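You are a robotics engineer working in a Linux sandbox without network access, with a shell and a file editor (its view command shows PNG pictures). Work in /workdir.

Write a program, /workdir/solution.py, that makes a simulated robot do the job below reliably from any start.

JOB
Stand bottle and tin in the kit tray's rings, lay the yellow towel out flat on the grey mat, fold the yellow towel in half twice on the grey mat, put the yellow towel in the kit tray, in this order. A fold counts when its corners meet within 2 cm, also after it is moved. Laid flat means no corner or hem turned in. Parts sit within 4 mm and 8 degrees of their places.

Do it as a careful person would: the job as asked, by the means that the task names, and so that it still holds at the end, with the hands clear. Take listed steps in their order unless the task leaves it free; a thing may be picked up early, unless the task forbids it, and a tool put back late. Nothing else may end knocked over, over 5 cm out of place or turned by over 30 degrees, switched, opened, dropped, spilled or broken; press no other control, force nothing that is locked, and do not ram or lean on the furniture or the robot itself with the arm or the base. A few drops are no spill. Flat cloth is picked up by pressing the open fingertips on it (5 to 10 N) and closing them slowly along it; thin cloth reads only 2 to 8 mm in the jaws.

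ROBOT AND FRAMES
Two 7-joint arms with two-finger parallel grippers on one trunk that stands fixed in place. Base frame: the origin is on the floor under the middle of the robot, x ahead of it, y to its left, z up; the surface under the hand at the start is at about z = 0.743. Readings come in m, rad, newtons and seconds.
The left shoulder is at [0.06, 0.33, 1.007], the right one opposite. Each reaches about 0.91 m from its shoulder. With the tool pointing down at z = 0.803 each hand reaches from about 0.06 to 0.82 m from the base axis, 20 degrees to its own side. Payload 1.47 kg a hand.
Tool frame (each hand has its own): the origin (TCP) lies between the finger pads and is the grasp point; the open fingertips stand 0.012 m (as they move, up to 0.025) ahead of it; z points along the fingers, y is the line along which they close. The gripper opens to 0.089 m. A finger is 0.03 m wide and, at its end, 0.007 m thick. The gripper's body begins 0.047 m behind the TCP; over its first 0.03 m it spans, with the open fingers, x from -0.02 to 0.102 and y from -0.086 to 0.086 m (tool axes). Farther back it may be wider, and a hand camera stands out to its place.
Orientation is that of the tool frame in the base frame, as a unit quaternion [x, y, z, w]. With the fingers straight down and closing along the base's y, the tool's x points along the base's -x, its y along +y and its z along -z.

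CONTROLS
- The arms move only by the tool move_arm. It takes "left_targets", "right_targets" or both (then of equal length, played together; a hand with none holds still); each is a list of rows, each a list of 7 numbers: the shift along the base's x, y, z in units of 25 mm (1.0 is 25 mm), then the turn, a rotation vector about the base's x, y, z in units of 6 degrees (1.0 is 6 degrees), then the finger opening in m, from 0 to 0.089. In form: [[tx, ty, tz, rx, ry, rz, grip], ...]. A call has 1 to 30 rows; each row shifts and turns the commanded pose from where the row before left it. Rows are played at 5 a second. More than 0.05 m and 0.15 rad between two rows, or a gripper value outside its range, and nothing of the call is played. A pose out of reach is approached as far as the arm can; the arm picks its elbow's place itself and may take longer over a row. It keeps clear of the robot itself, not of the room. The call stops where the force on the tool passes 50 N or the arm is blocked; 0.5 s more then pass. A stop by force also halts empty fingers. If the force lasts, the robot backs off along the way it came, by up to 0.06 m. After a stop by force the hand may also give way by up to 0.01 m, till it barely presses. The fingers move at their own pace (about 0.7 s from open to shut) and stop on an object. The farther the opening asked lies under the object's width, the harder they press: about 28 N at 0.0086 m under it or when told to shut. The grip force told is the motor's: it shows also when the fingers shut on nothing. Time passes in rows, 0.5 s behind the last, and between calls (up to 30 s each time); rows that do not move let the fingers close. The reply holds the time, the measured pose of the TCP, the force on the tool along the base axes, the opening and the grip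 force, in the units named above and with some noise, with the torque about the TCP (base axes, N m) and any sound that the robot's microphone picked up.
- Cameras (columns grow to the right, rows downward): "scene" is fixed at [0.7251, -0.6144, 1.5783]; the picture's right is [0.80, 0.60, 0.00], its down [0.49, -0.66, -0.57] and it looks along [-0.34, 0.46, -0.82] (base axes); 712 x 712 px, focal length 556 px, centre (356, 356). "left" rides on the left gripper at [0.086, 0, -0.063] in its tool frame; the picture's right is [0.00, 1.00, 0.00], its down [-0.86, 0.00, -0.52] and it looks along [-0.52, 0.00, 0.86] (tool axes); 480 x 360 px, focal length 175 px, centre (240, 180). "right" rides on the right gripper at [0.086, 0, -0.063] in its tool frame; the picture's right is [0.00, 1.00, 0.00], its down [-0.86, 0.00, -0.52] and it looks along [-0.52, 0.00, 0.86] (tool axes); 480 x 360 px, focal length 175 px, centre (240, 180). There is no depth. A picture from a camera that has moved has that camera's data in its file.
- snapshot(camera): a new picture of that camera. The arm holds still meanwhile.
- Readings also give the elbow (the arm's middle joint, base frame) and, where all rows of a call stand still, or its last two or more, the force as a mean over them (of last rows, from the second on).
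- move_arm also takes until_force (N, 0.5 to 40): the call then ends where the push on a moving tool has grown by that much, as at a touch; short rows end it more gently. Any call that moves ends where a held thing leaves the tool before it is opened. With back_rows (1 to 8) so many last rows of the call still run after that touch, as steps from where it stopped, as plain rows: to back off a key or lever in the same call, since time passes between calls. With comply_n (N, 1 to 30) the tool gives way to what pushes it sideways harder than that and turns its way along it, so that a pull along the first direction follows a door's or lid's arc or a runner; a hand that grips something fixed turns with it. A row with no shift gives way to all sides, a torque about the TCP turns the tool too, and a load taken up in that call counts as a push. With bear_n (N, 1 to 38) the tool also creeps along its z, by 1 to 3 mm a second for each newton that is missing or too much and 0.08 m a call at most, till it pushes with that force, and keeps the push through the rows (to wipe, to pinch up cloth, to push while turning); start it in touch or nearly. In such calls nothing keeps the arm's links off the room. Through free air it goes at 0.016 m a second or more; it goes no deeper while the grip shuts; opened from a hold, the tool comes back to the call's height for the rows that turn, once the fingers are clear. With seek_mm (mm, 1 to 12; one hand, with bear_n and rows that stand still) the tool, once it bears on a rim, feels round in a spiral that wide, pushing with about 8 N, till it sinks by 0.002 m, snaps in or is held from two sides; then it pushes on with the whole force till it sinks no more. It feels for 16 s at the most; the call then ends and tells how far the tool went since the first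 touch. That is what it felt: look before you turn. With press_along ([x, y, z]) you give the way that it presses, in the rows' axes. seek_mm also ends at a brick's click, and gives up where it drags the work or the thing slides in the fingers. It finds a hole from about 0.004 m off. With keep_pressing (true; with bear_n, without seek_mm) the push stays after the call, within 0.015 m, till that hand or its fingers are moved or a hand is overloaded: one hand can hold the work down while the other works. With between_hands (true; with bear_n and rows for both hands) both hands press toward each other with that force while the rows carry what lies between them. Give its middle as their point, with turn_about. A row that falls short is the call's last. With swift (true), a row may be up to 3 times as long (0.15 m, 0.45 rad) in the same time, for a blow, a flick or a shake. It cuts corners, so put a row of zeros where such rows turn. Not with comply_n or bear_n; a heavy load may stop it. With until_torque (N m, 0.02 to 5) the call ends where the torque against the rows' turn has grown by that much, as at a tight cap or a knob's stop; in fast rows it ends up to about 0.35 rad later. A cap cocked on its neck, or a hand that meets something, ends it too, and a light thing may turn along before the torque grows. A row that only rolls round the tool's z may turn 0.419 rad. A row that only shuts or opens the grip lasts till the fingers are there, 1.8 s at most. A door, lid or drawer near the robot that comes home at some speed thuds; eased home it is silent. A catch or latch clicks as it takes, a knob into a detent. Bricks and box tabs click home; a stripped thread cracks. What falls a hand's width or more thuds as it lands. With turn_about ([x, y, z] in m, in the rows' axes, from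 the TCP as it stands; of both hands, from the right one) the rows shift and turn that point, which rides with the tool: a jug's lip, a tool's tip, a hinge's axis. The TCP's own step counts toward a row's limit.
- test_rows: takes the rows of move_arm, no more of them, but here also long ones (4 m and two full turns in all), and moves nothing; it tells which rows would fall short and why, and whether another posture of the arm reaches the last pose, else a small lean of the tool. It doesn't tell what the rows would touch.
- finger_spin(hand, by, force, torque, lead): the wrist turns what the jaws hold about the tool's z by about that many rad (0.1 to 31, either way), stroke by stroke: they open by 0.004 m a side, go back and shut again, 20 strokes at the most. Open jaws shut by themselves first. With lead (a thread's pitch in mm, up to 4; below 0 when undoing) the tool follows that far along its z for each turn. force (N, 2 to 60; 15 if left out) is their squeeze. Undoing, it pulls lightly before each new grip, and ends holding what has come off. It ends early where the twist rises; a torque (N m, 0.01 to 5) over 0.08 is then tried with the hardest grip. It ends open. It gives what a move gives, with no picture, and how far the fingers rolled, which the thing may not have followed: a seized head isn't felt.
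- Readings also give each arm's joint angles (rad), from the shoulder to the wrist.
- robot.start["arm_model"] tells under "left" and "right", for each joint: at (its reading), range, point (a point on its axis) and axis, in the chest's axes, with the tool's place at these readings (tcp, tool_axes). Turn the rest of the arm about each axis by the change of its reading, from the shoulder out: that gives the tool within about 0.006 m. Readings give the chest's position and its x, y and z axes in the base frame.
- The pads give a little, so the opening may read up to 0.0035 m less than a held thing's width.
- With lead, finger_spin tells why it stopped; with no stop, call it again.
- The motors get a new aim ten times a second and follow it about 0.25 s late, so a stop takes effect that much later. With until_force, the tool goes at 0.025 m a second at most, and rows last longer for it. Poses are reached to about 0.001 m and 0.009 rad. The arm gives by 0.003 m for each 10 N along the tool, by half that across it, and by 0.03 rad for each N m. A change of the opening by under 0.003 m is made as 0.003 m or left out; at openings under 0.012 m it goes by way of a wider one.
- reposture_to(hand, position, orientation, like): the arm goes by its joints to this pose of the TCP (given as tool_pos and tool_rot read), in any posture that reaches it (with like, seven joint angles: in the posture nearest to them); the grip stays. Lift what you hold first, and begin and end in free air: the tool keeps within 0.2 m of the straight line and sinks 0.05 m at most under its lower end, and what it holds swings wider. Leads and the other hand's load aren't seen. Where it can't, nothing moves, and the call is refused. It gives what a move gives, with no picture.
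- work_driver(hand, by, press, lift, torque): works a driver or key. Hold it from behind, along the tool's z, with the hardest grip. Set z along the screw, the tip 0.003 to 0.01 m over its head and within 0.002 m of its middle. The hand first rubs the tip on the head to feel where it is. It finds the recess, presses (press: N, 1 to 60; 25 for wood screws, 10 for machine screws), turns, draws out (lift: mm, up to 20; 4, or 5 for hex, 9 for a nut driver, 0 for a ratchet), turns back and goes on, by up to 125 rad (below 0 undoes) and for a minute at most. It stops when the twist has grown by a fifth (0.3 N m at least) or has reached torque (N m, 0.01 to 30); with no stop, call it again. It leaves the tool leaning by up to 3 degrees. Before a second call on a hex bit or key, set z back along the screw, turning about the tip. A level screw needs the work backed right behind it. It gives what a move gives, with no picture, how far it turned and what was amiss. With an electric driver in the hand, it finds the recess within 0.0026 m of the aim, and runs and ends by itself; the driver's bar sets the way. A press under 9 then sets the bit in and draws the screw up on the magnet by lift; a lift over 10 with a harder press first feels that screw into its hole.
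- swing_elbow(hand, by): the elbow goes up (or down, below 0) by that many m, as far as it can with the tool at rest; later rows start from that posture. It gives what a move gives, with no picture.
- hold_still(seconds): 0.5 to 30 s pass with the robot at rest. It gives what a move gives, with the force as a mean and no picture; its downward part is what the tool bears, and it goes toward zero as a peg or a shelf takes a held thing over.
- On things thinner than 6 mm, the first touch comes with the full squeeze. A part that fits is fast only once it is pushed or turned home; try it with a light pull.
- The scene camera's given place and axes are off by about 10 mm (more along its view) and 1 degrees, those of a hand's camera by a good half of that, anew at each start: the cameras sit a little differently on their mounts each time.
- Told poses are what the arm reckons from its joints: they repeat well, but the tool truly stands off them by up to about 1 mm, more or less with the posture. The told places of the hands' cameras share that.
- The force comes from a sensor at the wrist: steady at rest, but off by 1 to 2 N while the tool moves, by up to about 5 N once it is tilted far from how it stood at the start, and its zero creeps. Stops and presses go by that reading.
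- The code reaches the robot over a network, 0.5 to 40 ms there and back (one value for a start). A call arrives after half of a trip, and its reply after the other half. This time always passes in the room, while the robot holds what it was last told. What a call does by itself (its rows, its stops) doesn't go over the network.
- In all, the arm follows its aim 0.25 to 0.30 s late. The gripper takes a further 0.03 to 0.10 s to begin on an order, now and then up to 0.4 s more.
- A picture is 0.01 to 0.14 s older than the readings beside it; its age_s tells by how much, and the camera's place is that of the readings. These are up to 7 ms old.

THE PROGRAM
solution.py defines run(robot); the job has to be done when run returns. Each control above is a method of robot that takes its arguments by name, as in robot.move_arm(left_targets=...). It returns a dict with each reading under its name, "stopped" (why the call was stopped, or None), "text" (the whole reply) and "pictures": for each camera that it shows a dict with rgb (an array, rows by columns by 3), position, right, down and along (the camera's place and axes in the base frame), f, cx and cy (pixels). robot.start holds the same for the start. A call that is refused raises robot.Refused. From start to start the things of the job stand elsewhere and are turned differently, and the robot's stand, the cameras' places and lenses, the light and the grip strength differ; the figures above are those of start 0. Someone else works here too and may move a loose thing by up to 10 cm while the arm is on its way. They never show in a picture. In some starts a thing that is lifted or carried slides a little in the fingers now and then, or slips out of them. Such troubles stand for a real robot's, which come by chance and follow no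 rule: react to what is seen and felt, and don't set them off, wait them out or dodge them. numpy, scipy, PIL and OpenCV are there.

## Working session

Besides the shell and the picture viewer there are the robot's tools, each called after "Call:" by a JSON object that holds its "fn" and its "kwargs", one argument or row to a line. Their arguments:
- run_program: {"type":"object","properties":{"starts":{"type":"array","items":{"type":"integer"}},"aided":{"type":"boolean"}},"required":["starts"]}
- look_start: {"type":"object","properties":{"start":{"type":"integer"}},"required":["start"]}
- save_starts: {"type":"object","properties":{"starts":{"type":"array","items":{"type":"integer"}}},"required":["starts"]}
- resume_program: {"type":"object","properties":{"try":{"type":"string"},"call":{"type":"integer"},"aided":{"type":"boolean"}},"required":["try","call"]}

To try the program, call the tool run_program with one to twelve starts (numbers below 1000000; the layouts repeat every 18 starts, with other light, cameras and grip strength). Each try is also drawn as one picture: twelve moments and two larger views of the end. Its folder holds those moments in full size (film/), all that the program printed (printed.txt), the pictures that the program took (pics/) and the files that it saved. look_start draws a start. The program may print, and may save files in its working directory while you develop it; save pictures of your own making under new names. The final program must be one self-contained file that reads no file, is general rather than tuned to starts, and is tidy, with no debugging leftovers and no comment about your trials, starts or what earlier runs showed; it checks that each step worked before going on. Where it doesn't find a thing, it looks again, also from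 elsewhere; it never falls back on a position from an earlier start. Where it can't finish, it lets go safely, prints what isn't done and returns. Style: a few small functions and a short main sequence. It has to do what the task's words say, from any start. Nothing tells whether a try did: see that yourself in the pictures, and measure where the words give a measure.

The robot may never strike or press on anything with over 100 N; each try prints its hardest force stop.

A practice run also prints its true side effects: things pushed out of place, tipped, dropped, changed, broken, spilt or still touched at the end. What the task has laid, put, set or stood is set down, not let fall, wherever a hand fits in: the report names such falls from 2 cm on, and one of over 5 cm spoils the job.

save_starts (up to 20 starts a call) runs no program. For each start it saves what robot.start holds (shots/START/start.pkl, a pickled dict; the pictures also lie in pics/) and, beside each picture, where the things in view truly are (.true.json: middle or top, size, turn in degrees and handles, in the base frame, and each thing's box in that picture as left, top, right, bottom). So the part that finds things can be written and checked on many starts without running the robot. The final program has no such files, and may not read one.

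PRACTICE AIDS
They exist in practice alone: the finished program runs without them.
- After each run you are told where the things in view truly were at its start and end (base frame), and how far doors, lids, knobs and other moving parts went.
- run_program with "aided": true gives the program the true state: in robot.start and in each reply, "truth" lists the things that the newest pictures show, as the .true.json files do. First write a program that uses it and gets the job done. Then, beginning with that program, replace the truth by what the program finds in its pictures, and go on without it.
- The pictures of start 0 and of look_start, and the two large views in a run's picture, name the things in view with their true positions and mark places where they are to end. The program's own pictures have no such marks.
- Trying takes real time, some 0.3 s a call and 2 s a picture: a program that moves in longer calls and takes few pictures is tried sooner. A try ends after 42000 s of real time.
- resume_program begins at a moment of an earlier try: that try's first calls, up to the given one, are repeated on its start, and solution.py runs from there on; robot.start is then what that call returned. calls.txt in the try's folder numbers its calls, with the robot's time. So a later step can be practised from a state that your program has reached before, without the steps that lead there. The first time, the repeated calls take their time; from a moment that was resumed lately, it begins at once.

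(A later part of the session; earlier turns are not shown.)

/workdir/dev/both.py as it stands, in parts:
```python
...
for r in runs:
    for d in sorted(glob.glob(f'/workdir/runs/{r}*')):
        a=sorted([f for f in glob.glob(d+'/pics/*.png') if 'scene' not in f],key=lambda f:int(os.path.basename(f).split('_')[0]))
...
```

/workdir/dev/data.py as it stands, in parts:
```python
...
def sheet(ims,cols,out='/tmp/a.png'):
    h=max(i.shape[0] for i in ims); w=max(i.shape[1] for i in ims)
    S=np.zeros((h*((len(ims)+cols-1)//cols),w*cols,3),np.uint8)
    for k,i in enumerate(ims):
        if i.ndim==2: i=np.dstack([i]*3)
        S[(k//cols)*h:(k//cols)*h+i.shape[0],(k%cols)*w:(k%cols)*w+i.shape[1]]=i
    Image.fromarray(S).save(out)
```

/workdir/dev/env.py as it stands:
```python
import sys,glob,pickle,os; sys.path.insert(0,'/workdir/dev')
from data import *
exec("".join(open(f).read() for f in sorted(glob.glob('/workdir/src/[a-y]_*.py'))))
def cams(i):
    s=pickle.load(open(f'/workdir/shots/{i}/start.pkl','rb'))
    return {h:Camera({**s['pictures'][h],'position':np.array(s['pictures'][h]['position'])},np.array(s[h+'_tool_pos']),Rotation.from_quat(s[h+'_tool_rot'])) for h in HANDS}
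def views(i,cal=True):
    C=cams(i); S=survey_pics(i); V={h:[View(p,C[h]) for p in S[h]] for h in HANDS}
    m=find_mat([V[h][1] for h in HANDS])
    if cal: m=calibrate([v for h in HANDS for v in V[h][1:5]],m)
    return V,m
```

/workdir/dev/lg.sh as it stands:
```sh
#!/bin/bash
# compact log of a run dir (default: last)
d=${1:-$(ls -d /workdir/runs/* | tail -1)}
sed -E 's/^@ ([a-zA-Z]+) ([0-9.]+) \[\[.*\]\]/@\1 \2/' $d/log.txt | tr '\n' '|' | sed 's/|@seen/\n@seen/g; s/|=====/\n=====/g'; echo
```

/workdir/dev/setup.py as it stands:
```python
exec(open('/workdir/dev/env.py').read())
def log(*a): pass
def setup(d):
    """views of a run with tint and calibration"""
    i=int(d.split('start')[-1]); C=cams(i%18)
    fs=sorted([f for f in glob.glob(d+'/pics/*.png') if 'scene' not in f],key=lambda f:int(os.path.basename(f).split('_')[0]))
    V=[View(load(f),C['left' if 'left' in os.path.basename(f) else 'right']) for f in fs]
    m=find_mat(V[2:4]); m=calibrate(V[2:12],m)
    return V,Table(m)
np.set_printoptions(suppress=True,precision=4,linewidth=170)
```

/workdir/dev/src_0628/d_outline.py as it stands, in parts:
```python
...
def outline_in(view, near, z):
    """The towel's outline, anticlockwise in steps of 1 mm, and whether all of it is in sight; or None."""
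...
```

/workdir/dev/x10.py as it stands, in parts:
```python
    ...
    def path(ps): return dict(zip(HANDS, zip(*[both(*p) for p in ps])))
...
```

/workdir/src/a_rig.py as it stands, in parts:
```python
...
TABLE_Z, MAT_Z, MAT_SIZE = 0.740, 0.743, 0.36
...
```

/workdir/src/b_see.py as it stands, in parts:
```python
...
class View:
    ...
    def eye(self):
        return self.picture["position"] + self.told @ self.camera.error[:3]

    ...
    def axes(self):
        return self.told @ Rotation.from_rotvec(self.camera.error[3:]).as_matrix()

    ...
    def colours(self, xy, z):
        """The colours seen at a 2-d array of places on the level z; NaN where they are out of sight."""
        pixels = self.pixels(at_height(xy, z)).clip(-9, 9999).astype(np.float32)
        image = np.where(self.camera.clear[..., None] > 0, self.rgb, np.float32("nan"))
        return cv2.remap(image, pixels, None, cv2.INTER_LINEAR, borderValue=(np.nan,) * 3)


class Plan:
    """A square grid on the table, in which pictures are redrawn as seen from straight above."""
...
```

Call:
{"fn": "run_program", "kwargs": {
  "starts": [0,1,2,3,4,6,7,9,12,13],
  "aided": true
}}

```text
start 0: the program ran to its end; ended at 729 s after 485 calls; force stops 2, the hardest at 54 N; side effects: none; picture: runs/069_start0/film.png
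truly, at the start (base frame, m): polish bottle middle [0.681, 0.111, 0.801], turned -45.0 degrees; wax tin middle [0.585, 0.234, 0.76], turned -76.0 degrees; yellow towel middle [0.304, 0.205, 0.758], its own corners [[0.215, 0.309, 0.759], [0.288, 0.253, 0.741], [0.276, 0.049, 0.744], [0.428, 0.167, 0.741]], 32% lying open; grey mat top [0.395, -0.095, 0.743], turned -90.0 degrees; kit tray top [0.348, -0.413, 0.744], turned -90.0 degrees; kit tray middle [0.381, -0.413, 0.757], turned -90.0 degrees
truly, at the end (base frame, m): polish bottle middle [0.494, -0.458, 0.805], turned -46.0 degrees; wax tin middle [0.494, -0.358, 0.764], turned -79.0 degrees; yellow towel middle [0.333, -0.091, 0.747], its own corners [[0.262, -0.238, 0.744], [0.446, -0.233, 0.745], [0.444, 0.056, 0.75], [0.261, 0.051, 0.744]], 63% lying open; grey mat top [0.395, -0.095, 0.743], turned -90.0 degrees; kit tray top [0.348, -0.413, 0.744], turned -90.0 degrees; kit tray middle [0.381, -0.413, 0.757], turned -90.0 degrees
TROUBLE the towel does not lie flat

start 1: the program ran to its end; ended at 708 s after 426 calls; force stops 0; side effects: none; picture: runs/069_start1/film.png
truly, at the start (base frame, m): polish bottle middle [0.513, 0.303, 0.801], turned 85.0 degrees; wax tin middle [0.767, 0.144, 0.76], turned -64.0 degrees; yellow towel middle [0.395, 0.305, 0.756], its own corners [[0.327, 0.399, 0.751], [0.398, 0.33, 0.741], [0.296, 0.213, 0.741], [0.468, 0.221, 0.741]], 26% lying open; grey mat top [0.445, -0.045, 0.743], turned -90.0 degrees; kit tray top [0.398, -0.363, 0.744], turned -90.0 degrees; kit tray middle [0.43, -0.363, 0.757], turned -90.0 degrees
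truly, at the end (base frame, m): polish bottle middle [0.543, -0.409, 0.805], turned 85.0 degrees; wax tin middle [0.544, -0.308, 0.764], turned -56.0 degrees; yellow towel middle [0.41, -0.008, 0.756], its own corners [[0.331, 0.065, 0.766], [0.564, 0.065, 0.744], [0.315, 0.054, 0.75], [0.408, -0.083, 0.758]], 34% lying open; grey mat top [0.445, -0.045, 0.743], turned -90.0 degrees; kit tray top [0.398, -0.363, 0.744], turned -90.0 degrees; kit tray middle [0.431, -0.363, 0.757], turned -90.0 degrees
TROUBLE the towel does not lie flat

start 2: the program ran to its end; ended at 698 s after 441 calls; force stops 0; side effects: none; picture: runs/069_start2/film.png
truly, at the start (base frame, m): polish bottle middle [0.691, 0.237, 0.801], turned 76.0 degrees; wax tin middle [0.814, 0.286, 0.76], turned 43.0 degrees; yellow towel middle [0.453, 0.32, 0.755], its own corners [[0.361, 0.393, 0.741], [0.436, 0.34, 0.741], [0.409, 0.173, 0.764], [0.578, 0.328, 0.745]], 35% lying open; grey mat top [0.545, 0.005, 0.743], turned -90.0 degrees; kit tray top [0.498, -0.313, 0.744], turned -90.0 degrees; kit tray middle [0.531, -0.313, 0.757], turned -90.0 degrees
truly, at the end (base frame, m): polish bottle middle [0.643, -0.358, 0.805], turned 77.0 degrees; wax tin middle [0.643, -0.257, 0.764], turned 35.0 degrees; yellow towel middle [0.481, 0.009, 0.746], its own corners [[0.408, 0.157, 0.744], [0.406, -0.135, 0.744], [0.59, -0.138, 0.744], [0.593, 0.156, 0.744]], 61% lying open; grey mat top [0.545, 0.005, 0.743], turned -90.0 degrees; kit tray top [0.498, -0.313, 0.744], turned -90.0 degrees; kit tray middle [0.531, -0.313, 0.757], turned -90.0 degrees
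TROUBLE the towel does not lie flat

start 3: the program ran to its end; ended at 688 s after 431 calls; force stops 0; side effects: none; picture: runs/069_start3/film.png
truly, at the start (base frame, m): polish bottle middle [0.846, -0.016, 0.801], turned 137.0 degrees; wax tin middle [0.715, 0.279, 0.76], turned -62.0 degrees; yellow towel middle [0.551, 0.187, 0.758], its own corners [[0.512, 0.303, 0.741], [0.544, 0.19, 0.741], [0.454, 0.096, 0.741], [0.655, 0.164, 0.741]], 31% lying open; grey mat top [0.595, -0.145, 0.743], turned -90.0 degrees; kit tray top [0.548, -0.463, 0.744], turned -90.0 degrees; kit tray middle [0.581, -0.463, 0.757], turned -90.0 degrees
truly, at the end (base frame, m): polish bottle middle [0.695, -0.507, 0.805], turned 138.0 degrees; wax tin middle [0.695, -0.407, 0.764], turned -61.0 degrees; yellow towel middle [0.516, -0.146, 0.748], its own corners [[0.48, -0.008, 0.744], [0.465, -0.301, 0.744], [0.623, -0.283, 0.744], [0.607, 0.006, 0.744]], 55% lying open; grey mat top [0.595, -0.145, 0.743], turned -90.0 degrees; kit tray top [0.548, -0.463, 0.744], turned -90.0 degrees; kit tray middle [0.581, -0.463, 0.757], turned -90.0 degrees
TROUBLE the towel does not lie flat

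start 4: the program ran to its end; ended at 1147 s after 766 calls; force stops 0; side effects: none; picture: runs/069_start4/film.png
truly, at the start (base frame, m): polish bottle middle [0.745, 0.206, 0.801], turned 35.0 degrees; wax tin middle [0.652, 0.274, 0.76], turned -24.0 degrees; yellow towel middle [0.459, 0.233, 0.76], its own corners [[0.39, 0.331, 0.745], [0.451, 0.253, 0.741], [0.365, 0.117, 0.745], [0.566, 0.243, 0.741]], 32% lying open; grey mat top [0.545, -0.045, 0.743], turned -90.0 degrees; kit tray top [0.498, -0.363, 0.744], turned -90.0 degrees; kit tray middle [0.53, -0.363, 0.757], turned -90.0 degrees
truly, at the end (base frame, m): wax tin middle [0.644, -0.307, 0.764], turned -35.0 degrees; yellow towel middle [0.551, -0.044, 0.754], its own corners [[0.693, 0.091, 0.744], [0.451, 0.099, 0.744], [0.447, -0.186, 0.744], [0.688, -0.191, 0.744]], 84% lying open; grey mat top [0.545, -0.045, 0.743], turned -90.0 degrees; kit tray top [0.498, -0.363, 0.744], turned -90.0 degrees; kit tray middle [0.531, -0.363, 0.757], turned -90.0 degrees
TROUBLE the bottle could not be brought to the mat
TROUBLE the towel does not lie flat

start 6: the program ran to its end; ended at 720 s after 454 calls; force stops 0; side effects: none; picture: runs/069_start6/film.png
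truly, at the start (base frame, m): polish bottle middle [0.773, 0.082, 0.801], turned -170.0 degrees; wax tin middle [0.69, 0.185, 0.76], turned 98.0 degrees; yellow towel middle [0.523, 0.149, 0.757], its own corners [[0.465, 0.263, 0.752], [0.515, 0.179, 0.741], [0.451, 0.023, 0.778], [0.638, 0.136, 0.741]], 32% lying open; grey mat top [0.595, -0.145, 0.743], turned -90.0 degrees; kit tray top [0.548, -0.463, 0.744], turned -90.0 degrees; kit tray middle [0.581, -0.463, 0.757], turned -90.0 degrees
truly, at the end (base frame, m): polish bottle middle [0.695, -0.507, 0.805], turned -154.0 degrees; wax tin middle [0.693, -0.407, 0.764], turned 97.0 degrees; yellow towel middle [0.586, -0.142, 0.745], its own corners [[0.441, 0.007, 0.744], [0.444, -0.288, 0.744], [0.692, -0.29, 0.744], [0.692, 0.007, 0.744]], 89% lying open; grey mat top [0.595, -0.145, 0.743], turned -90.0 degrees; kit tray top [0.548, -0.463, 0.744], turned -90.0 degrees; kit tray middle [0.581, -0.463, 0.757], turned -90.0 degrees
TROUBLE the towel does not lie flat

start 7: the program ran to its end; ended at 803 s after 498 calls; force stops 0; side effects: none; picture: runs/069_start7/film.png
truly, at the start (base frame, m): polish bottle middle [0.748, 0.154, 0.801], turned 49.0 degrees; wax tin middle [0.687, 0.246, 0.76], turned 42.0 degrees; yellow towel middle [0.399, 0.289, 0.759], its own corners [[0.367, 0.412, 0.746], [0.408, 0.316, 0.741], [0.297, 0.175, 0.746], [0.462, 0.195, 0.741]], 28% lying open; grey mat top [0.495, 0.005, 0.743], turned -90.0 degrees; kit tray top [0.448, -0.313, 0.744], turned -90.0 degrees; kit tray middle [0.481, -0.313, 0.757], turned -90.0 degrees
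truly, at the end (base frame, m): polish bottle middle [0.595, -0.358, 0.805], turned 174.0 degrees; wax tin middle [0.594, -0.259, 0.764], turned 43.0 degrees; yellow towel middle [0.543, 0.075, 0.753], its own corners [[0.645, 0.129, 0.751], [0.426, 0.096, 0.754], [0.573, 0.084, 0.745], [0.602, 0.033, 0.747]], 44% lying open; grey mat top [0.495, 0.005, 0.743], turned -90.0 degrees; kit tray top [0.448, -0.313, 0.744], turned -90.0 degrees; kit tray middle [0.481, -0.313, 0.757], turned -90.0 degrees
TROUBLE the towel does not lie flat

start 9: the program ran to its end; ended at 764 s after 474 calls; force stops 0; side effects: none; picture: runs/069_start9/film.png
truly, at the start (base frame, m): polish bottle middle [0.6, 0.387, 0.801], turned -93.0 degrees; wax tin middle [0.655, 0.302, 0.76], turned -116.0 degrees; yellow towel middle [0.461, 0.377, 0.756], its own corners [[0.405, 0.49, 0.752], [0.448, 0.404, 0.741], [0.35, 0.267, 0.741], [0.557, 0.339, 0.742]], 34% lying open; grey mat top [0.495, 0.055, 0.743], turned -90.0 degrees; kit tray top [0.448, -0.263, 0.744], turned -90.0 degrees; kit tray middle [0.481, -0.263, 0.757], turned -90.0 degrees
truly, at the end (base frame, m): polish bottle middle [0.594, -0.307, 0.805], turned -92.0 degrees; wax tin middle [0.592, -0.206, 0.764], turned -112.0 degrees; yellow towel middle [0.496, 0.074, 0.748], its own corners [[0.383, 0.168, 0.744], [0.42, -0.06, 0.744], [0.629, -0.056, 0.744], [0.615, 0.21, 0.75]], 75% lying open; grey mat top [0.495, 0.055, 0.743], turned -90.0 degrees; kit tray top [0.448, -0.263, 0.744], turned -90.0 degrees; kit tray middle [0.481, -0.263, 0.757], turned -90.0 degrees
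TROUBLE the towel does not lie flat

start 12: the program ran to its end; ended at 645 s after 428 calls; force stops 0; side effects: none; picture: runs/069_start12/film.png
truly, at the start (base frame, m): polish bottle middle [0.717, 0.183, 0.801], turned 164.0 degrees; wax tin middle [0.698, 0.354, 0.76], turned 144.0 degrees; yellow towel middle [0.529, 0.176, 0.76], its own corners [[0.486, 0.283, 0.741], [0.521, 0.201, 0.741], [0.41, 0.086, 0.744], [0.65, 0.162, 0.741]], 33% lying open; grey mat top [0.545, -0.095, 0.743], turned -90.0 degrees; kit tray top [0.498, -0.413, 0.744], turned -90.0 degrees; kit tray middle [0.531, -0.413, 0.757], turned -90.0 degrees
truly, at the end (base frame, m): wax tin middle [0.644, -0.358, 0.764], turned 144.0 degrees; yellow towel middle [0.578, -0.104, 0.747], its own corners [[0.608, 0.04, 0.744], [0.457, 0.034, 0.755], [0.451, -0.252, 0.744], [0.651, -0.228, 0.744]], 74% lying open; grey mat top [0.545, -0.095, 0.743], turned -90.0 degrees; kit tray top [0.498, -0.413, 0.744], turned -90.0 degrees; kit tray middle [0.531, -0.413, 0.757], turned -90.0 degrees
TROUBLE the towel does not lie flat

start 13: the program ran to its end; ended at 706 s after 417 calls; force stops 0; side effects: none; picture: runs/069_start13/film.png
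truly, at the start (base frame, m): polish bottle middle [0.902, 0.147, 0.801], turned -110.0 degrees; wax tin middle [0.752, 0.169, 0.76], turned -151.0 degrees; yellow towel middle [0.511, 0.231, 0.756], its own corners [[0.504, 0.349, 0.789], [0.527, 0.265, 0.741], [0.372, 0.21, 0.732], [0.567, 0.102, 0.742]], 33% lying open; grey mat top [0.595, -0.095, 0.743], turned -90.0 degrees; kit tray top [0.548, -0.413, 0.744], turned -90.0 degrees; kit tray middle [0.581, -0.413, 0.757], turned -90.0 degrees
truly, at the end (base frame, m): polish bottle middle [0.695, -0.457, 0.805], turned -111.0 degrees; wax tin middle [0.693, -0.357, 0.764], turned -151.0 degrees; yellow towel middle [0.596, -0.085, 0.745], its own corners [[0.711, 0.061, 0.744], [0.479, 0.041, 0.747], [0.505, -0.239, 0.744], [0.745, -0.225, 0.744]], 87% lying open; grey mat top [0.595, -0.095, 0.743], turned -90.0 degrees; kit tray top [0.548, -0.413, 0.744], turned -90.0 degrees; kit tray middle [0.581, -0.413, 0.757], turned -90.0 degrees
TROUBLE the towel does not lie flat
```

```bash
cd /workdir; for s in 0 2 3 6; do echo "== $s"; sed -n '/===== spread/,$p' runs/069_start$s/log.txt > /tmp/log.txt; dev/lg.sh /tmp | cut -c1-420; done
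```

```text
== 0
===== spread
@seen 254.1 .32 .809 10:93|flat? [.1414 .2019] .0249 [-.0704 .287] 6.1|SHAKE [[.4241 .1675] [.2778 .0504]] 1|pinch [[left .0024]]|again [-.0022 .0002] 1.019|pinch [[right .0024]]|taut .2721 3.4
@seen 304.7 .88 .759 |flat? [.2627 .298] .006 [-.0141 .007] -2.6|LAY [[.2596 .0651] [.2477 -.2257]] -1|pinch [[left .0024] [right .]]|pinch [[right .0024]]|taut .2735 3.7|@laid 345.2 .6 .781 
@seen 356.1 .61 .76 |flat? [.1772 .2988] .0075 [-.0489 -.0021] -1.995|SHAKE [[.4355 .045] [.4281 -.2462]] 1|pinch [[left .0032]]|again [.0007 .0055] .7263|pinch [[right .0024]]|taut .2744 5.5
@seen 403.9 .89 .758 |flat? [.2723 .2975] .0058 [-.0189 -.0032] .335|LAY [[.2432 .0468] [.2467 -.2437]] -1|pinch [[left .0024] [right .0024]]|taut .2685 1.45|@laid 429.5 .61 .77 
@seen 440.6 .62 .76 |flat? [.1854 .3] .0075 [-.0459 .0022] .9013|SHAKE [[.4397 .0548] [.4416 -.2361]] 1|pinch [[right .0036]]|again [.0012 -.0013] .6728|pinch [[left .0044]]|taut .276 4.7
@seen 498.1 .92 .757 |flat? [.2732 .2984] .0062 [-.0204 .0002] .3142|SHAKE [[.5095 .0588] [.2413 .052]] -1|refused right [.22 .02 .9 -178.5 . . .09] it found no way there; nothing moved|   !! 500.6 right hand : row 9 (row 9: the arm would meet the other arm; short by 0.005 m and 0.0 rad)|   !! stop 502.6 stopped in row 3 (right hand): the force on the tool passed its limit at 50 N (the readings are from after the sto
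@seen 550.2 .82 .77 |flat? [.2703 .2693] .0255 [.0231 .0033] .2853|SHAKE [[.5554 .0431] [.5524 -.2229]] 1|pinch [[left .008]]|again [.0016 .0151] 2.1|pinch [[right .0024]]|taut .241 4.4
@seen 600.3 .82 .772 |flat? [.269 .2787] .0158 [-.0197 .0016] -3.4|LAY [[.247 .0598] [.2478 -.2339]] -1|pinch [[left .0024] [right .0024]]|taut .2766 2.7|@laid 628.7 .59 .771 
@seen 639.4 .59 .771 |flat? [.1853 .2916] .0184 [-.0452 -.0024] -5.8|SHAKE [[.44 .0251] [.4415 -.2381]] 1|pinch [[right .0032]]|again [-.0026 .0008] 3.3|pinch [[left .0048]]|taut .2542 1.55
@seen 698.2 .85 .772 |flat? [.2634 .2864] .0212 [-.0223 -.003] -.0882|LAY [[.2501 .0488] [.2507 -.2457]] -1|pinch [[left .0024] [right .0024]]|taut .2775 1.899|@laid 726.2 .63 .767 |
== 2
===== spread
@seen 223.9 .35 .795 10:91|flat? [.1549 .204] .0407 [-.0722 .2875] 9.9|SHAKE [[.5754 .3283] [.4063 .1681]] 1|pinch [[left .0032]]|again [.0071 .0018] 1.253|pinch [[right .0023]]|taut .272 2.3
@seen 279.2 .85 .758 |flat? [.2594 .292] .009 [-.0144 .008] -3.1|LAY [[.4138 .1636] [.3973 -.1133]] -1|pinch [[left .0023] [right .0053]]|taut .2588 1.099|@laid 312.3 .65 .769 
@seen 323.7 .64 .76 |flat? [.1853 .2996] .0111 [-.0436 -.002] -.9546|SHAKE [[.5912 .1471] [.5899 -.1432]] 1|pinch [[left .0023]]|again [.0001 .0041] 1.057|pinch [[right .0044]]|taut .2756 3.0
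@seen 377.1 .89 .759 |flat? [.2708 .2973] .0061 [-.0194 .0013] -.262|LAY [[.3936 .1547] [.393 -.1363]] -1|pinch [[left .0048] [right .0036]]|taut .273 3.1|@laid 411.4 .63 .767 
@seen 422.6 .63 .759 |flat? [.188 .2988] .0116 [-.048 .0025] .6481|SHAKE [[.59 .1544] [.5887 -.1366]] 1|pinch [[left .0032]]|again [-.0023 .001] 1.414|pinch [[right .0032]]|taut .2701 1.2
@seen 475.8 .92 .756 |flat? [.271 .298] .0068 [-.0205 -.0011] -.3653|LAY [[.393 .153] [.392 -.141]] -1|pinch [[left .0023] [right .0023]]|taut .2698 1.402|@laid 503.4 .64 .767 
@seen 514.6 .64 .76 |flat? [.1869 .3007] .0106 [-.0464 .0014] -.6258|SHAKE [[.5902 .1536] [.5894 -.1391]] 1|pinch [[left .0036]]|again [-.0009 .0026] 1.462|pinch [[right .0048]]|taut .2721 1.549
@seen 567.5 .91 .758 |flat? [.2714 .297] .0063 [-.0207 .0006] -.1661|LAY [[.3926 .1539] [.3924 -.1398]] -1|pinch [[left .0023] [right .0023]]|taut .2699 1.7|@laid 597.6 .62 .768 
@seen 608.9 .62 .757 |flat? [.1831 .3001] .0075 [-.0465 .0039] -.7584|SHAKE [[.5911 .1541] [.5871 -.1373]] 1|pinch [[left .0036]]|again [-.0007 .0023] 1.72|pinch [[right .0048]]|taut .2702 1.55
@seen 663.5 .92 .759 |flat? [.2713 .2975] .0064 [-.0203 .0004] -.0924|LAY [[.3924 .1532] [.3933 -.14]] -1|pinch [[left .004] [right .0023]]|taut .2689 1.|@laid 696.1 .62 .767 |
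== 3
===== spread
@seen 174.2 .31 .801 |flat? [.1371 .1944] .0328 [-.0319 .3035] -15.8|SHAKE [[.6514 .1646] [.4576 .0972]] 1|pinch [[left .0025]]|pinch [[right .]]|   !! stop 205.9 stopped in row 2 (right hand): the held thing left the tool; the commanded pose is now the measured one|pinch [[right .]]
@seen 220.9 .4 .793 |flat? [.1604 .1927] .0545 [-.0015 .324] -33.7|SHAKE [[.5152 .191] [.5045 .0636]] -1|pinch [[left .0055]]|pinch [[right .]]|pinch [[right .]]
@seen 271.1 .5 .788 |flat? [.2352 .1863] .0525 [-.0193 .3947] -54.3|SHAKE [[.724 .2106] [.479 .1294]] 1|refused right [.45 .14 .9 -161.7 . . .09] it found no way there; nothing moved|   !! 275.4 right hand : row 17 (row 17: the arm would meet the other arm; short by 0.029 m and 0.017 rad)|pinch [[left .0027]]|again [.0068 -.0087] 1.194|pinch [[right .0027]]|taut .2739 2.
@seen 339.5 .83 .76 |flat? [.253 .2946] .014 [-.0108 .0028] -1.512|SHAKE [[.7091 .0099] [.4568 .0049]] -1|refused right [.43 -.03 .9 -178.9 . . .09] it found no way there; nothing moved|   !! 341.8 right hand : row 8 (row 8: the arm would meet the other arm; short by 0.026 m and 0.0 rad)|pinch [[left .0067]]|again [.0033 .0034] .769|pinch [[right .0035]]|taut .2317 1.95
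@seen 394.9 .8 .771 |flat? [.271 .2631] .031 [.0195 .0117] 5.7|SHAKE [[.476 -.2683] [.7501 -.2481]] -1|refused right [.73 -.22 .9 -173.9 . . .09] it found no way there; nothing moved|pinch [[right .0053]]|   !! 418.1 left hand  : row 2 (row 2: the arm would meet the other arm; short by 0.009 m and 0.035 rad)|again [-.0016 .0022] 2.4|pinch [[left .0073]]|taut .2492 1.35
@seen 456.4 .89 .771 |flat? [.2646 .2965] .0092 [.0152 .0036] -1.744|LAY [[.4753 .0004] [.4818 -.2829]] -1|pinch [[left .0035] [right .0025]]|taut .2658 1.949|@laid 488.0 .48 .768 21:89
@seen 499.6 .5 .762 21:88|flat? [.1456 .3013] .0093 [-.0693 -.0054] -5.4|SHAKE [[.6018 -.0088] [.5868 -.3004]] 1|pinch [[left .0092]]|again [.0048 .0087] .9629|pinch [[right .]]|pinch [[right .]]|   !! stop 531.8 stopped in row 2 (right hand): the held thing left the tool; the commanded pose is now the measured one
@seen 541.8 .43 .777 21:91 30:94|flat? [.1265 .3046] .0139 [-.0667 .0038] -3.6|SHAKE [[.4659 .0068] [.4832 -.2884]] -1|pinch [[right .0073]]|again [.0022 -.0051] 4.2|pinch [[left .006]]|taut .2836 2.6
@seen 602.7 .57 .766 21:69|flat? [.1711 .2967] .0194 [-.0367 -.0159] -15.6|SHAKE [[.6802 -.044] [.6061 -.32]] 1|pinch [[left .004]]|again [.0009 -.0002] 1.045|pinch [[right .0045]]|taut .2671 2.2
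@seen 653.7 .82 .769 |flat? [.253 .2932] .0175 [-.0135 .0003] .9758|LAY [[.4723 -.0008] [.46 -.2965]] -1|pinch [[left .004] [right .0025]]|taut .278 2.5|@laid 685.6 .56 .769 |
== 6
===== spread
@seen 201.3 .32 .801 10:98|flat? [.1362 .2019] .0278 [-.0587 .2554] -10.8|SHAKE [[.6338 .1379] [.4443 .0159]] 1|pinch [[left .0045]]|again [.0049 .0022] 1.812|pinch [[right .]]|   !! stop 237.9 stopped in row 1 (right hand): the held thing left the tool; the commanded pose is now the measured one|pinch [[right .0384]]|taut .3623 .1481
@seen 281.9 .43 .791 20:40|flat? [.2962 .1574] .0818 [-.0449 .1693] 3.0|SHAKE [[.7149 .0531] [.4787 .0994]] -1|refused right [.43 .08 .9 -191.1 . . .09] it found no way there; nothing moved|   !! 285.0 right hand : row 11 (row 11: the arm would meet the other arm; short by 0.04 m and 0.017 rad)|pinch [[left .0026]]|   !! 298.4 right hand : row 5 (row 5: the arm would meet the other arm; short by 0.024 m and 0.0 rad)|
@seen 312.0 .45 .789 20:42|flat? [.3085 .1604] .0797 [-.0348 .1699] 4.2|SHAKE [[.7333 .0471] [.4612 -.0704]] 1|refused right [.41 -.06 .9 -156.6 . . .09] it found no way there; nothing moved|   !! 315.3 right hand : row 12 (row 12: the arm would meet the other arm; short by 0.03 m and 0.035 rad)|pinch [[left .0058]]|again [.0016 -.0038] 4.1|pinch [[right .0032]]|taut .3061 1.5
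@seen 374.3 .5 .768 |flat? [.2093 .289] .0927 [.0749 -.0065] 55.1|SHAKE [[.5213 -.0716] [.6458 -.3061]] -1|pinch [[right .0064]]|again [-.0003 .0016] .9485|pinch [[left .0035]]|taut .2744 3.1
@seen 434.6 .88 .77 |flat? [.2596 .2981] .0116 [.0171 -.0016] -.1106|LAY [[.4758 .0013] [.4771 -.2881]] -1|pinch [[left .0026] [right .0045]]|taut .2719 3.3|@laid 466.4 .51 .769 
@seen 477.8 .51 .761 |flat? [.1491 .302] .007 [-.0614 .0014] .6149|SHAKE [[.6003 .0045] [.6068 -.2882]] 1|pinch [[right .0026]]|again [.0025 -.0039] 1.489|pinch [[left .0026]]|taut .2693 1.751
@seen 527.6 .91 .759 |flat? [.2713 .2984] .0061 [-.0193 .] 1.137|LAY [[.4403 .0019] [.4457 -.2903]] -1|pinch [[left .0026] [right .0048]]|taut .2759 3.6|@laid 561.1 .63 .77 
@seen 573.4 .62 .76 |flat? [.1855 .3025] .0117 [-.0492 .0044] .6747|SHAKE [[.6334 .0098] [.6381 -.283]] 1|pinch [[right .0045]]|again [.0016 -.0046] .8726|pinch [[left .0026]]|taut .2769 3.7
@seen 627.9 .89 .758 |flat? [.2709 .2979] .0059 [-.0194 .0021] .6594|LAY [[.4427 .0062] [.4452 -.2858]] -1|pinch [[left .0026] [right .0026]]|taut .2682 1.15|@laid 658.3 .61 .769 
@seen 670.8 .6 .758 |flat? [.1804 .3013] .0106 [-.0472 .0028] .2075|SHAKE [[.638 .0035] [.6375 -.2854]] 1|pinch [[left .0029]]|again [.0018 -.0018] 1.974|pinch [[right .0038]]|taut .2731 2.0|
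```

```bash
cd /workdir && cat > dev/seen.py <<'E'
"""seen.py run_start[,..] cols width [slice]: top views of the towel (plan-rectified) at each look from high up after the survey"""
import sys
exec(open('/workdir/dev/setup.py').read())
ims=[]; cols,w=int(sys.argv[2]),int(sys.argv[3]); sl=eval('slice(%s)'%(sys.argv[4] if len(sys.argv)>4 else 'None'))
for r in sys.argv[1].split(','):
    d=glob.glob(f'/workdir/runs/{r}')[0]; V,T=setup(d); out=[]
    for v in V[12:]:
        if v.eye[2]>1.03 and abs(v.axes[2,2]+np.cos(np.radians(16.2)))<0.01:
            line,whole=outline_in(v,v.eye[:2],MAT_Z)
            if line is None: continue
            c=(line.min(0)+line.max(0))/2; pl=Plan(c,0.38,0.38/w*0.9999)
            im=np.nan_to_num(v.colours(pl.xy,MAT_Z))[::-1,::-1].clip(0,255).astype(np.uint8).copy()
            cv2.putText(im,r.replace('start','')+' '+os.path.basename(v.picture['file'])[:5],(3,12),0,0.4,(255,0,255)); out.append(im)
    ims+=out[sl]
sheet(ims,cols)
E
python3 dev/seen.py 069_start2,069_start0,069_start3 7 270 0,7
```

```text
(no output)
```

View /tmp/a.png

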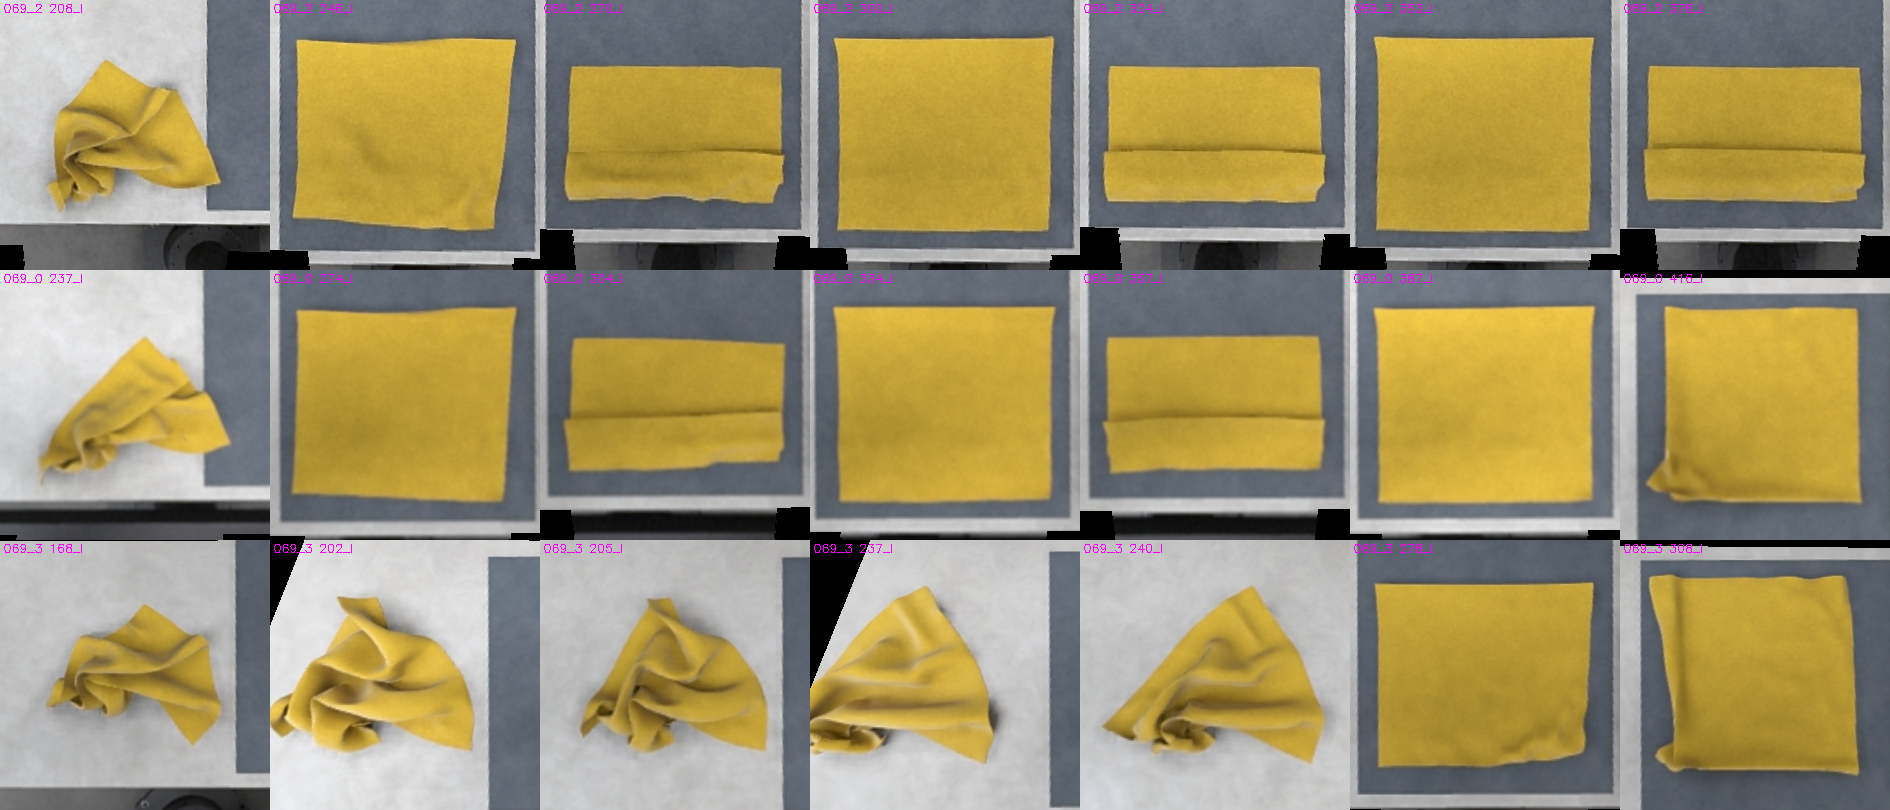

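```bash
cd /workdir && for s in 1 4 7 9 12 13; do echo "== $s"; sed -n '/===== spread/,$p' runs/069_start$s/log.txt | grep -v "^again\|^taut\|^@laid" | sed -E 's/^refused.*/REF/; s/.*would meet the other arm.*/MEET/; s/.*held thing left.*/LEFT/; s/^(SHAKE|LAY) .* (\S+)$/\1 \2/; s/^flat\? (\[[^]]*\] \S+).*/\1/; s/pinch //' > /tmp/log.txt; dev/lg.sh /tmp | cut -c1-260; done
```

```text
== 1
===== spread
@seen 187.0 .26 .795 10:99|[.1257 .1819] .0394|SHAKE 1|[[left .0032]]|[[right .0048]]
@seen 251.6 .85 .767 |[.2627 .2879] .0126|SHAKE -1|REF|MEET|[[left .0084]]|[[right .0048]]
@seen 306.9 .8 .765 |[.2706 .2707] .0156|SHAKE 1|REF|MEET|[[left .0052]]|[[right .0044]]
@seen 360.6 .83 .769 |[.2732 .2718] .0274|SHAKE -1|REF|MEET|[[left .0084]]|[[right .0048]]
@seen 412.6 .79 .771 |[.2663 .2681] .014|SHAKE 1|REF|MEET|[[left .0048]]|[[right .0024]]
@seen 463.6 .88 .77 |[.2705 .2925] .0165|SHAKE -1|REF|MEET|[[left .0084]]|[[right .0032]]
@seen 515.9 .87 .781 |[.267 .2941] .0202|LAY 1|[[left .0052] [right .0024]]|@laid 547.2 .62 .768 
@seen 558.2 .61 .76 |[.1844 .2985] .0107|SHAKE -1|[[right .0036]]|[[left .004]]
@seen 617.4 .86 .773 |[.2598 .298] .0168|SHAKE 1|[[left .004]]|[[right .0084]]|LEFT
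@seen 667.0 .36 .794 20:43|[.2955 .1673] .1034|SHAKE -1|[[right .0076]]|[[left .]]|LEFT|[[left .]]|
== 4
===== spread
@seen 592.6 .32 .803 10:99|[.1469 .1975] .0429|SHAKE 1|[[left .0032]]|[[right .0029]]
@seen 657.1 .67 .788 |[.2247 .2726] .0334|SHAKE -1|REF|MEET|[[left .0048]]|[[right .]]|[[right .]]
@seen 700.3 .64 .789 |[.2165 .2725] .0261|SHAKE 1|[[left .0048]]|[[right .]]|[[right .0032]]|LEFT
@seen 764.2 .37 .782 21:84 30:15|[.2396 .1517] .0337|SHAKE -1|REF|MEET|[[left .004]]|[[right .006]]
@seen 827.9 .39 .789 21:97|[.1226 .2758] .0342|SHAKE 1|[[left .0023]]|[[right .0023]]
@seen 877.8 .76 .789 |[.2424 .2769] .0204|SHAKE -1|[[left .0044]]|[[right .0029]]
@seen 931.5 .82 .789 |[.2543 .2864] .0137|LAY 1|[[left .0023] [right .0044]]|@laid 963.4 .59 .789 
@seen 974.2 .6 .79 |[.1884 .2792] .0194|SHAKE -1|[[right .002]]|[[left .0052]]
@seen 1035.0 .76 .79 |[.2517 .2718] .0165|SHAKE 1|[[right .0036]]|[[left .0081]]
@seen 1093.8 .77 .789 |[.255 .2743] .0225|SHAKE -1|[[right .0068]]|[[left .0052]]|
== 7
===== spread
@seen 279.9 .28 .809 |[.1211 .1953] .0309|SHAKE 1|[[left .0032]]|[[right .0032]]
@seen 341.2 .89 .759 |[.2718 .2934] .0106|SHAKE -1|REF|MEET|[[left .0084]]|[[right .004]]
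@seen 394.3 .82 .771 |[.2703 .2779] .0333|SHAKE 1|REF|MEET|[[left .0024]]|[[right .0028]]
@seen 438.7 .89 .768 |[.275 .283] .0265|LAY -1|[[left .0036] [right .0048]]|@laid 471.6 .61 .766 
@seen 482.7 .61 .763 |[.1819 .2981] .006|SHAKE 1|[[right .0084]]|[[left .0044]]
@seen 535.4 .89 .756 |[.2672 .2972] .0077|SHAKE -1|REF|MEET|[[left .0076]]|[[right .0036]]
@seen 590.1 .83 .772 |[.2663 .2744] .009|SHAKE 1|REF|MEET|[[left .006]]|[[right .0064]]
@seen 644.6 .88 .766 |[.2706 .2906] .0157|SHAKE -1|REF|MEET|[[left .0088]]|[[right .0036]]
@seen 703.0 .81 .772 |[.2704 .2713] .0163|SHAKE 1|REF|MEET|[[left .0064]]|[[right .0064]]
@seen 757.8 .85 .767 |[.2754 .2755] .0104|SHAKE -1|REF|MEET|[[left .0076]]|[[right .0068]]|LEFT|
== 9
===== spread
@seen 226.8 .34 .802 10:96|[.136 .1988] .052|SHAKE 1|[[left .0031]]|[[right .]]|[[right .]]|   !! 268.4 right hand : row 2 (row 2: the arm is stretched; short by 0.021 m and 0.0 rad)
@seen 278.2 .41 .793 |[.1722 .1943] .035|SHAKE -1|[[left .0039]]|[[right .0025]]
@seen 333.8 .36 .776 31:44|[1.19 .8836] 1.936|SHAKE 1|[[left .0048]]|[[right .0036]]
@seen 387.8 .63 .774 |[.267 .2195] .0276|SHAKE -1|REF|MEET|[[left .0081]]|[[right .0036]]
@seen 443.5 .8 .772 |[.2671 .2692] .0196|SHAKE 1|REF|MEET|[[left .0036]]|[[right .002]]
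@seen 495.1 .83 .772 |[.2648 .2868] .0138|SHAKE -1|[[right .0045]]|[[left .0048]]
@seen 555.6 .74 .773 |[.2475 .2717] .0171|SHAKE 1|[[left .0025]]|[[right .0048]]
@seen 608.4 .75 .775 |[.2494 .2697] .0168|SHAKE -1|REF|MEET|[[left .0081]]|[[right .0045]]
@seen 668.1 .78 .771 |[.2659 .2645] .0125|SHAKE 1|REF|MEET|[[left .0095]]|[[right .0087]]
@seen 715.4 .79 .769 |[.2686 .2691] .0125|SHAKE -1|REF|MEET|[[left .0045]]|MEET|[[right .002]]|
== 12
===== spread
@seen 177.9 .33 .806 10:89|[.1589 .2133] .0593|SHAKE 1|[[left .]]|[[left .004]]|[[right .]]|[[right .]]
@seen 235.0 .45 .786 |[.2212 .1751] .0542|SHAKE -1|[[left .0023]]|[[right .0023]]
@seen 295.6 .47 .766 31:24|[.1277 .285] .062|SHAKE 1|[[right .004]]|[[left .0069]]
@seen 354.2 .81 .772 |[.2664 .2724] .0198|SHAKE -1|[[right .0026]]|MEET|MEET|MEET
@seen 379.2 .82 .777 |[.2766 .2694] .0243|SHAKE 1|[[right .0043]]|[[left .0079]]
@seen 435.6 .79 .777 |[.254 .2798] .0106|LAY -1|[[left .004] [right .0033]]|@laid 468.0 .59 .768 
@seen 479.0 .6 .764 |[.1835 .2837] .0172|SHAKE 1|[[right .0069]]|[[left .0112]]
@seen 532.5 .85 .77 |[.2601 .2869] .0081|SHAKE -1|[[right .0063]]|MEET|MEET|MEET
@seen 562.9 .82 .77 |[.2653 .2743] .0123|SHAKE 1|[[left .0053]]|[[right .0033]]
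@seen 621.8 .77 .765 |[.2322 .2936] .0104|SHAKE -1|[[right .0079]]|MEET|MEET|MEET|
== 13
===== spread
@seen 180.2 .33 .801 10:99|[.159 .1685] .0709|SHAKE -1|[[right .0029]]|[[left .0029]]
@seen 250.6 .89 .758 |[.2699 .2961] .005|SHAKE -1|REF|[[right .0051]]|MEET|[[left .0048]]
@seen 308.1 .9 .771 |[.267 .2948] .0134|SHAKE -1|REF|[[right .0029]]|MEET|[[left .0067]]
@seen 366.7 .9 .771 |[.2811 .2813] .0168|SHAKE -1|REF|[[right .0038]]|MEET|[[left .0038]]
@seen 428.1 .9 .771 |[.266 .2961] .0172|LAY 1|[[left .0035] [right .0035]]|@laid 460.1 .62 .77 
@seen 471.1 .62 .761 |[.186 .2972] .0101|SHAKE -1|[[left .0067]]|[[right .0048]]
@seen 529.8 .88 .773 |[.2651 .2989] .0124|LAY 1|[[left .0045] [right .0045]]|@laid 560.8 .59 .768 
@seen 572.9 .59 .768 |[.1757 .2989] .01|SHAKE -1|[[left .0029]]|[[right .0026]]
@seen 618.8 .88 .766 |[.2644 .2978] .0104|LAY 1|[[left .0032] [right .0045]]|@laid 649.8 .59 .77 
@seen 660.4 .58 .765 |[.1692 .3] .0108|SHAKE -1|[[left .0067]]|[[right .0038]]|
```

```bash
cd /workdir && python3 dev/seen.py 069_start1,069_start4,069_start7,069_start9,069_start12,069_start13 10 190 0,10
```

```text
(no output)
```

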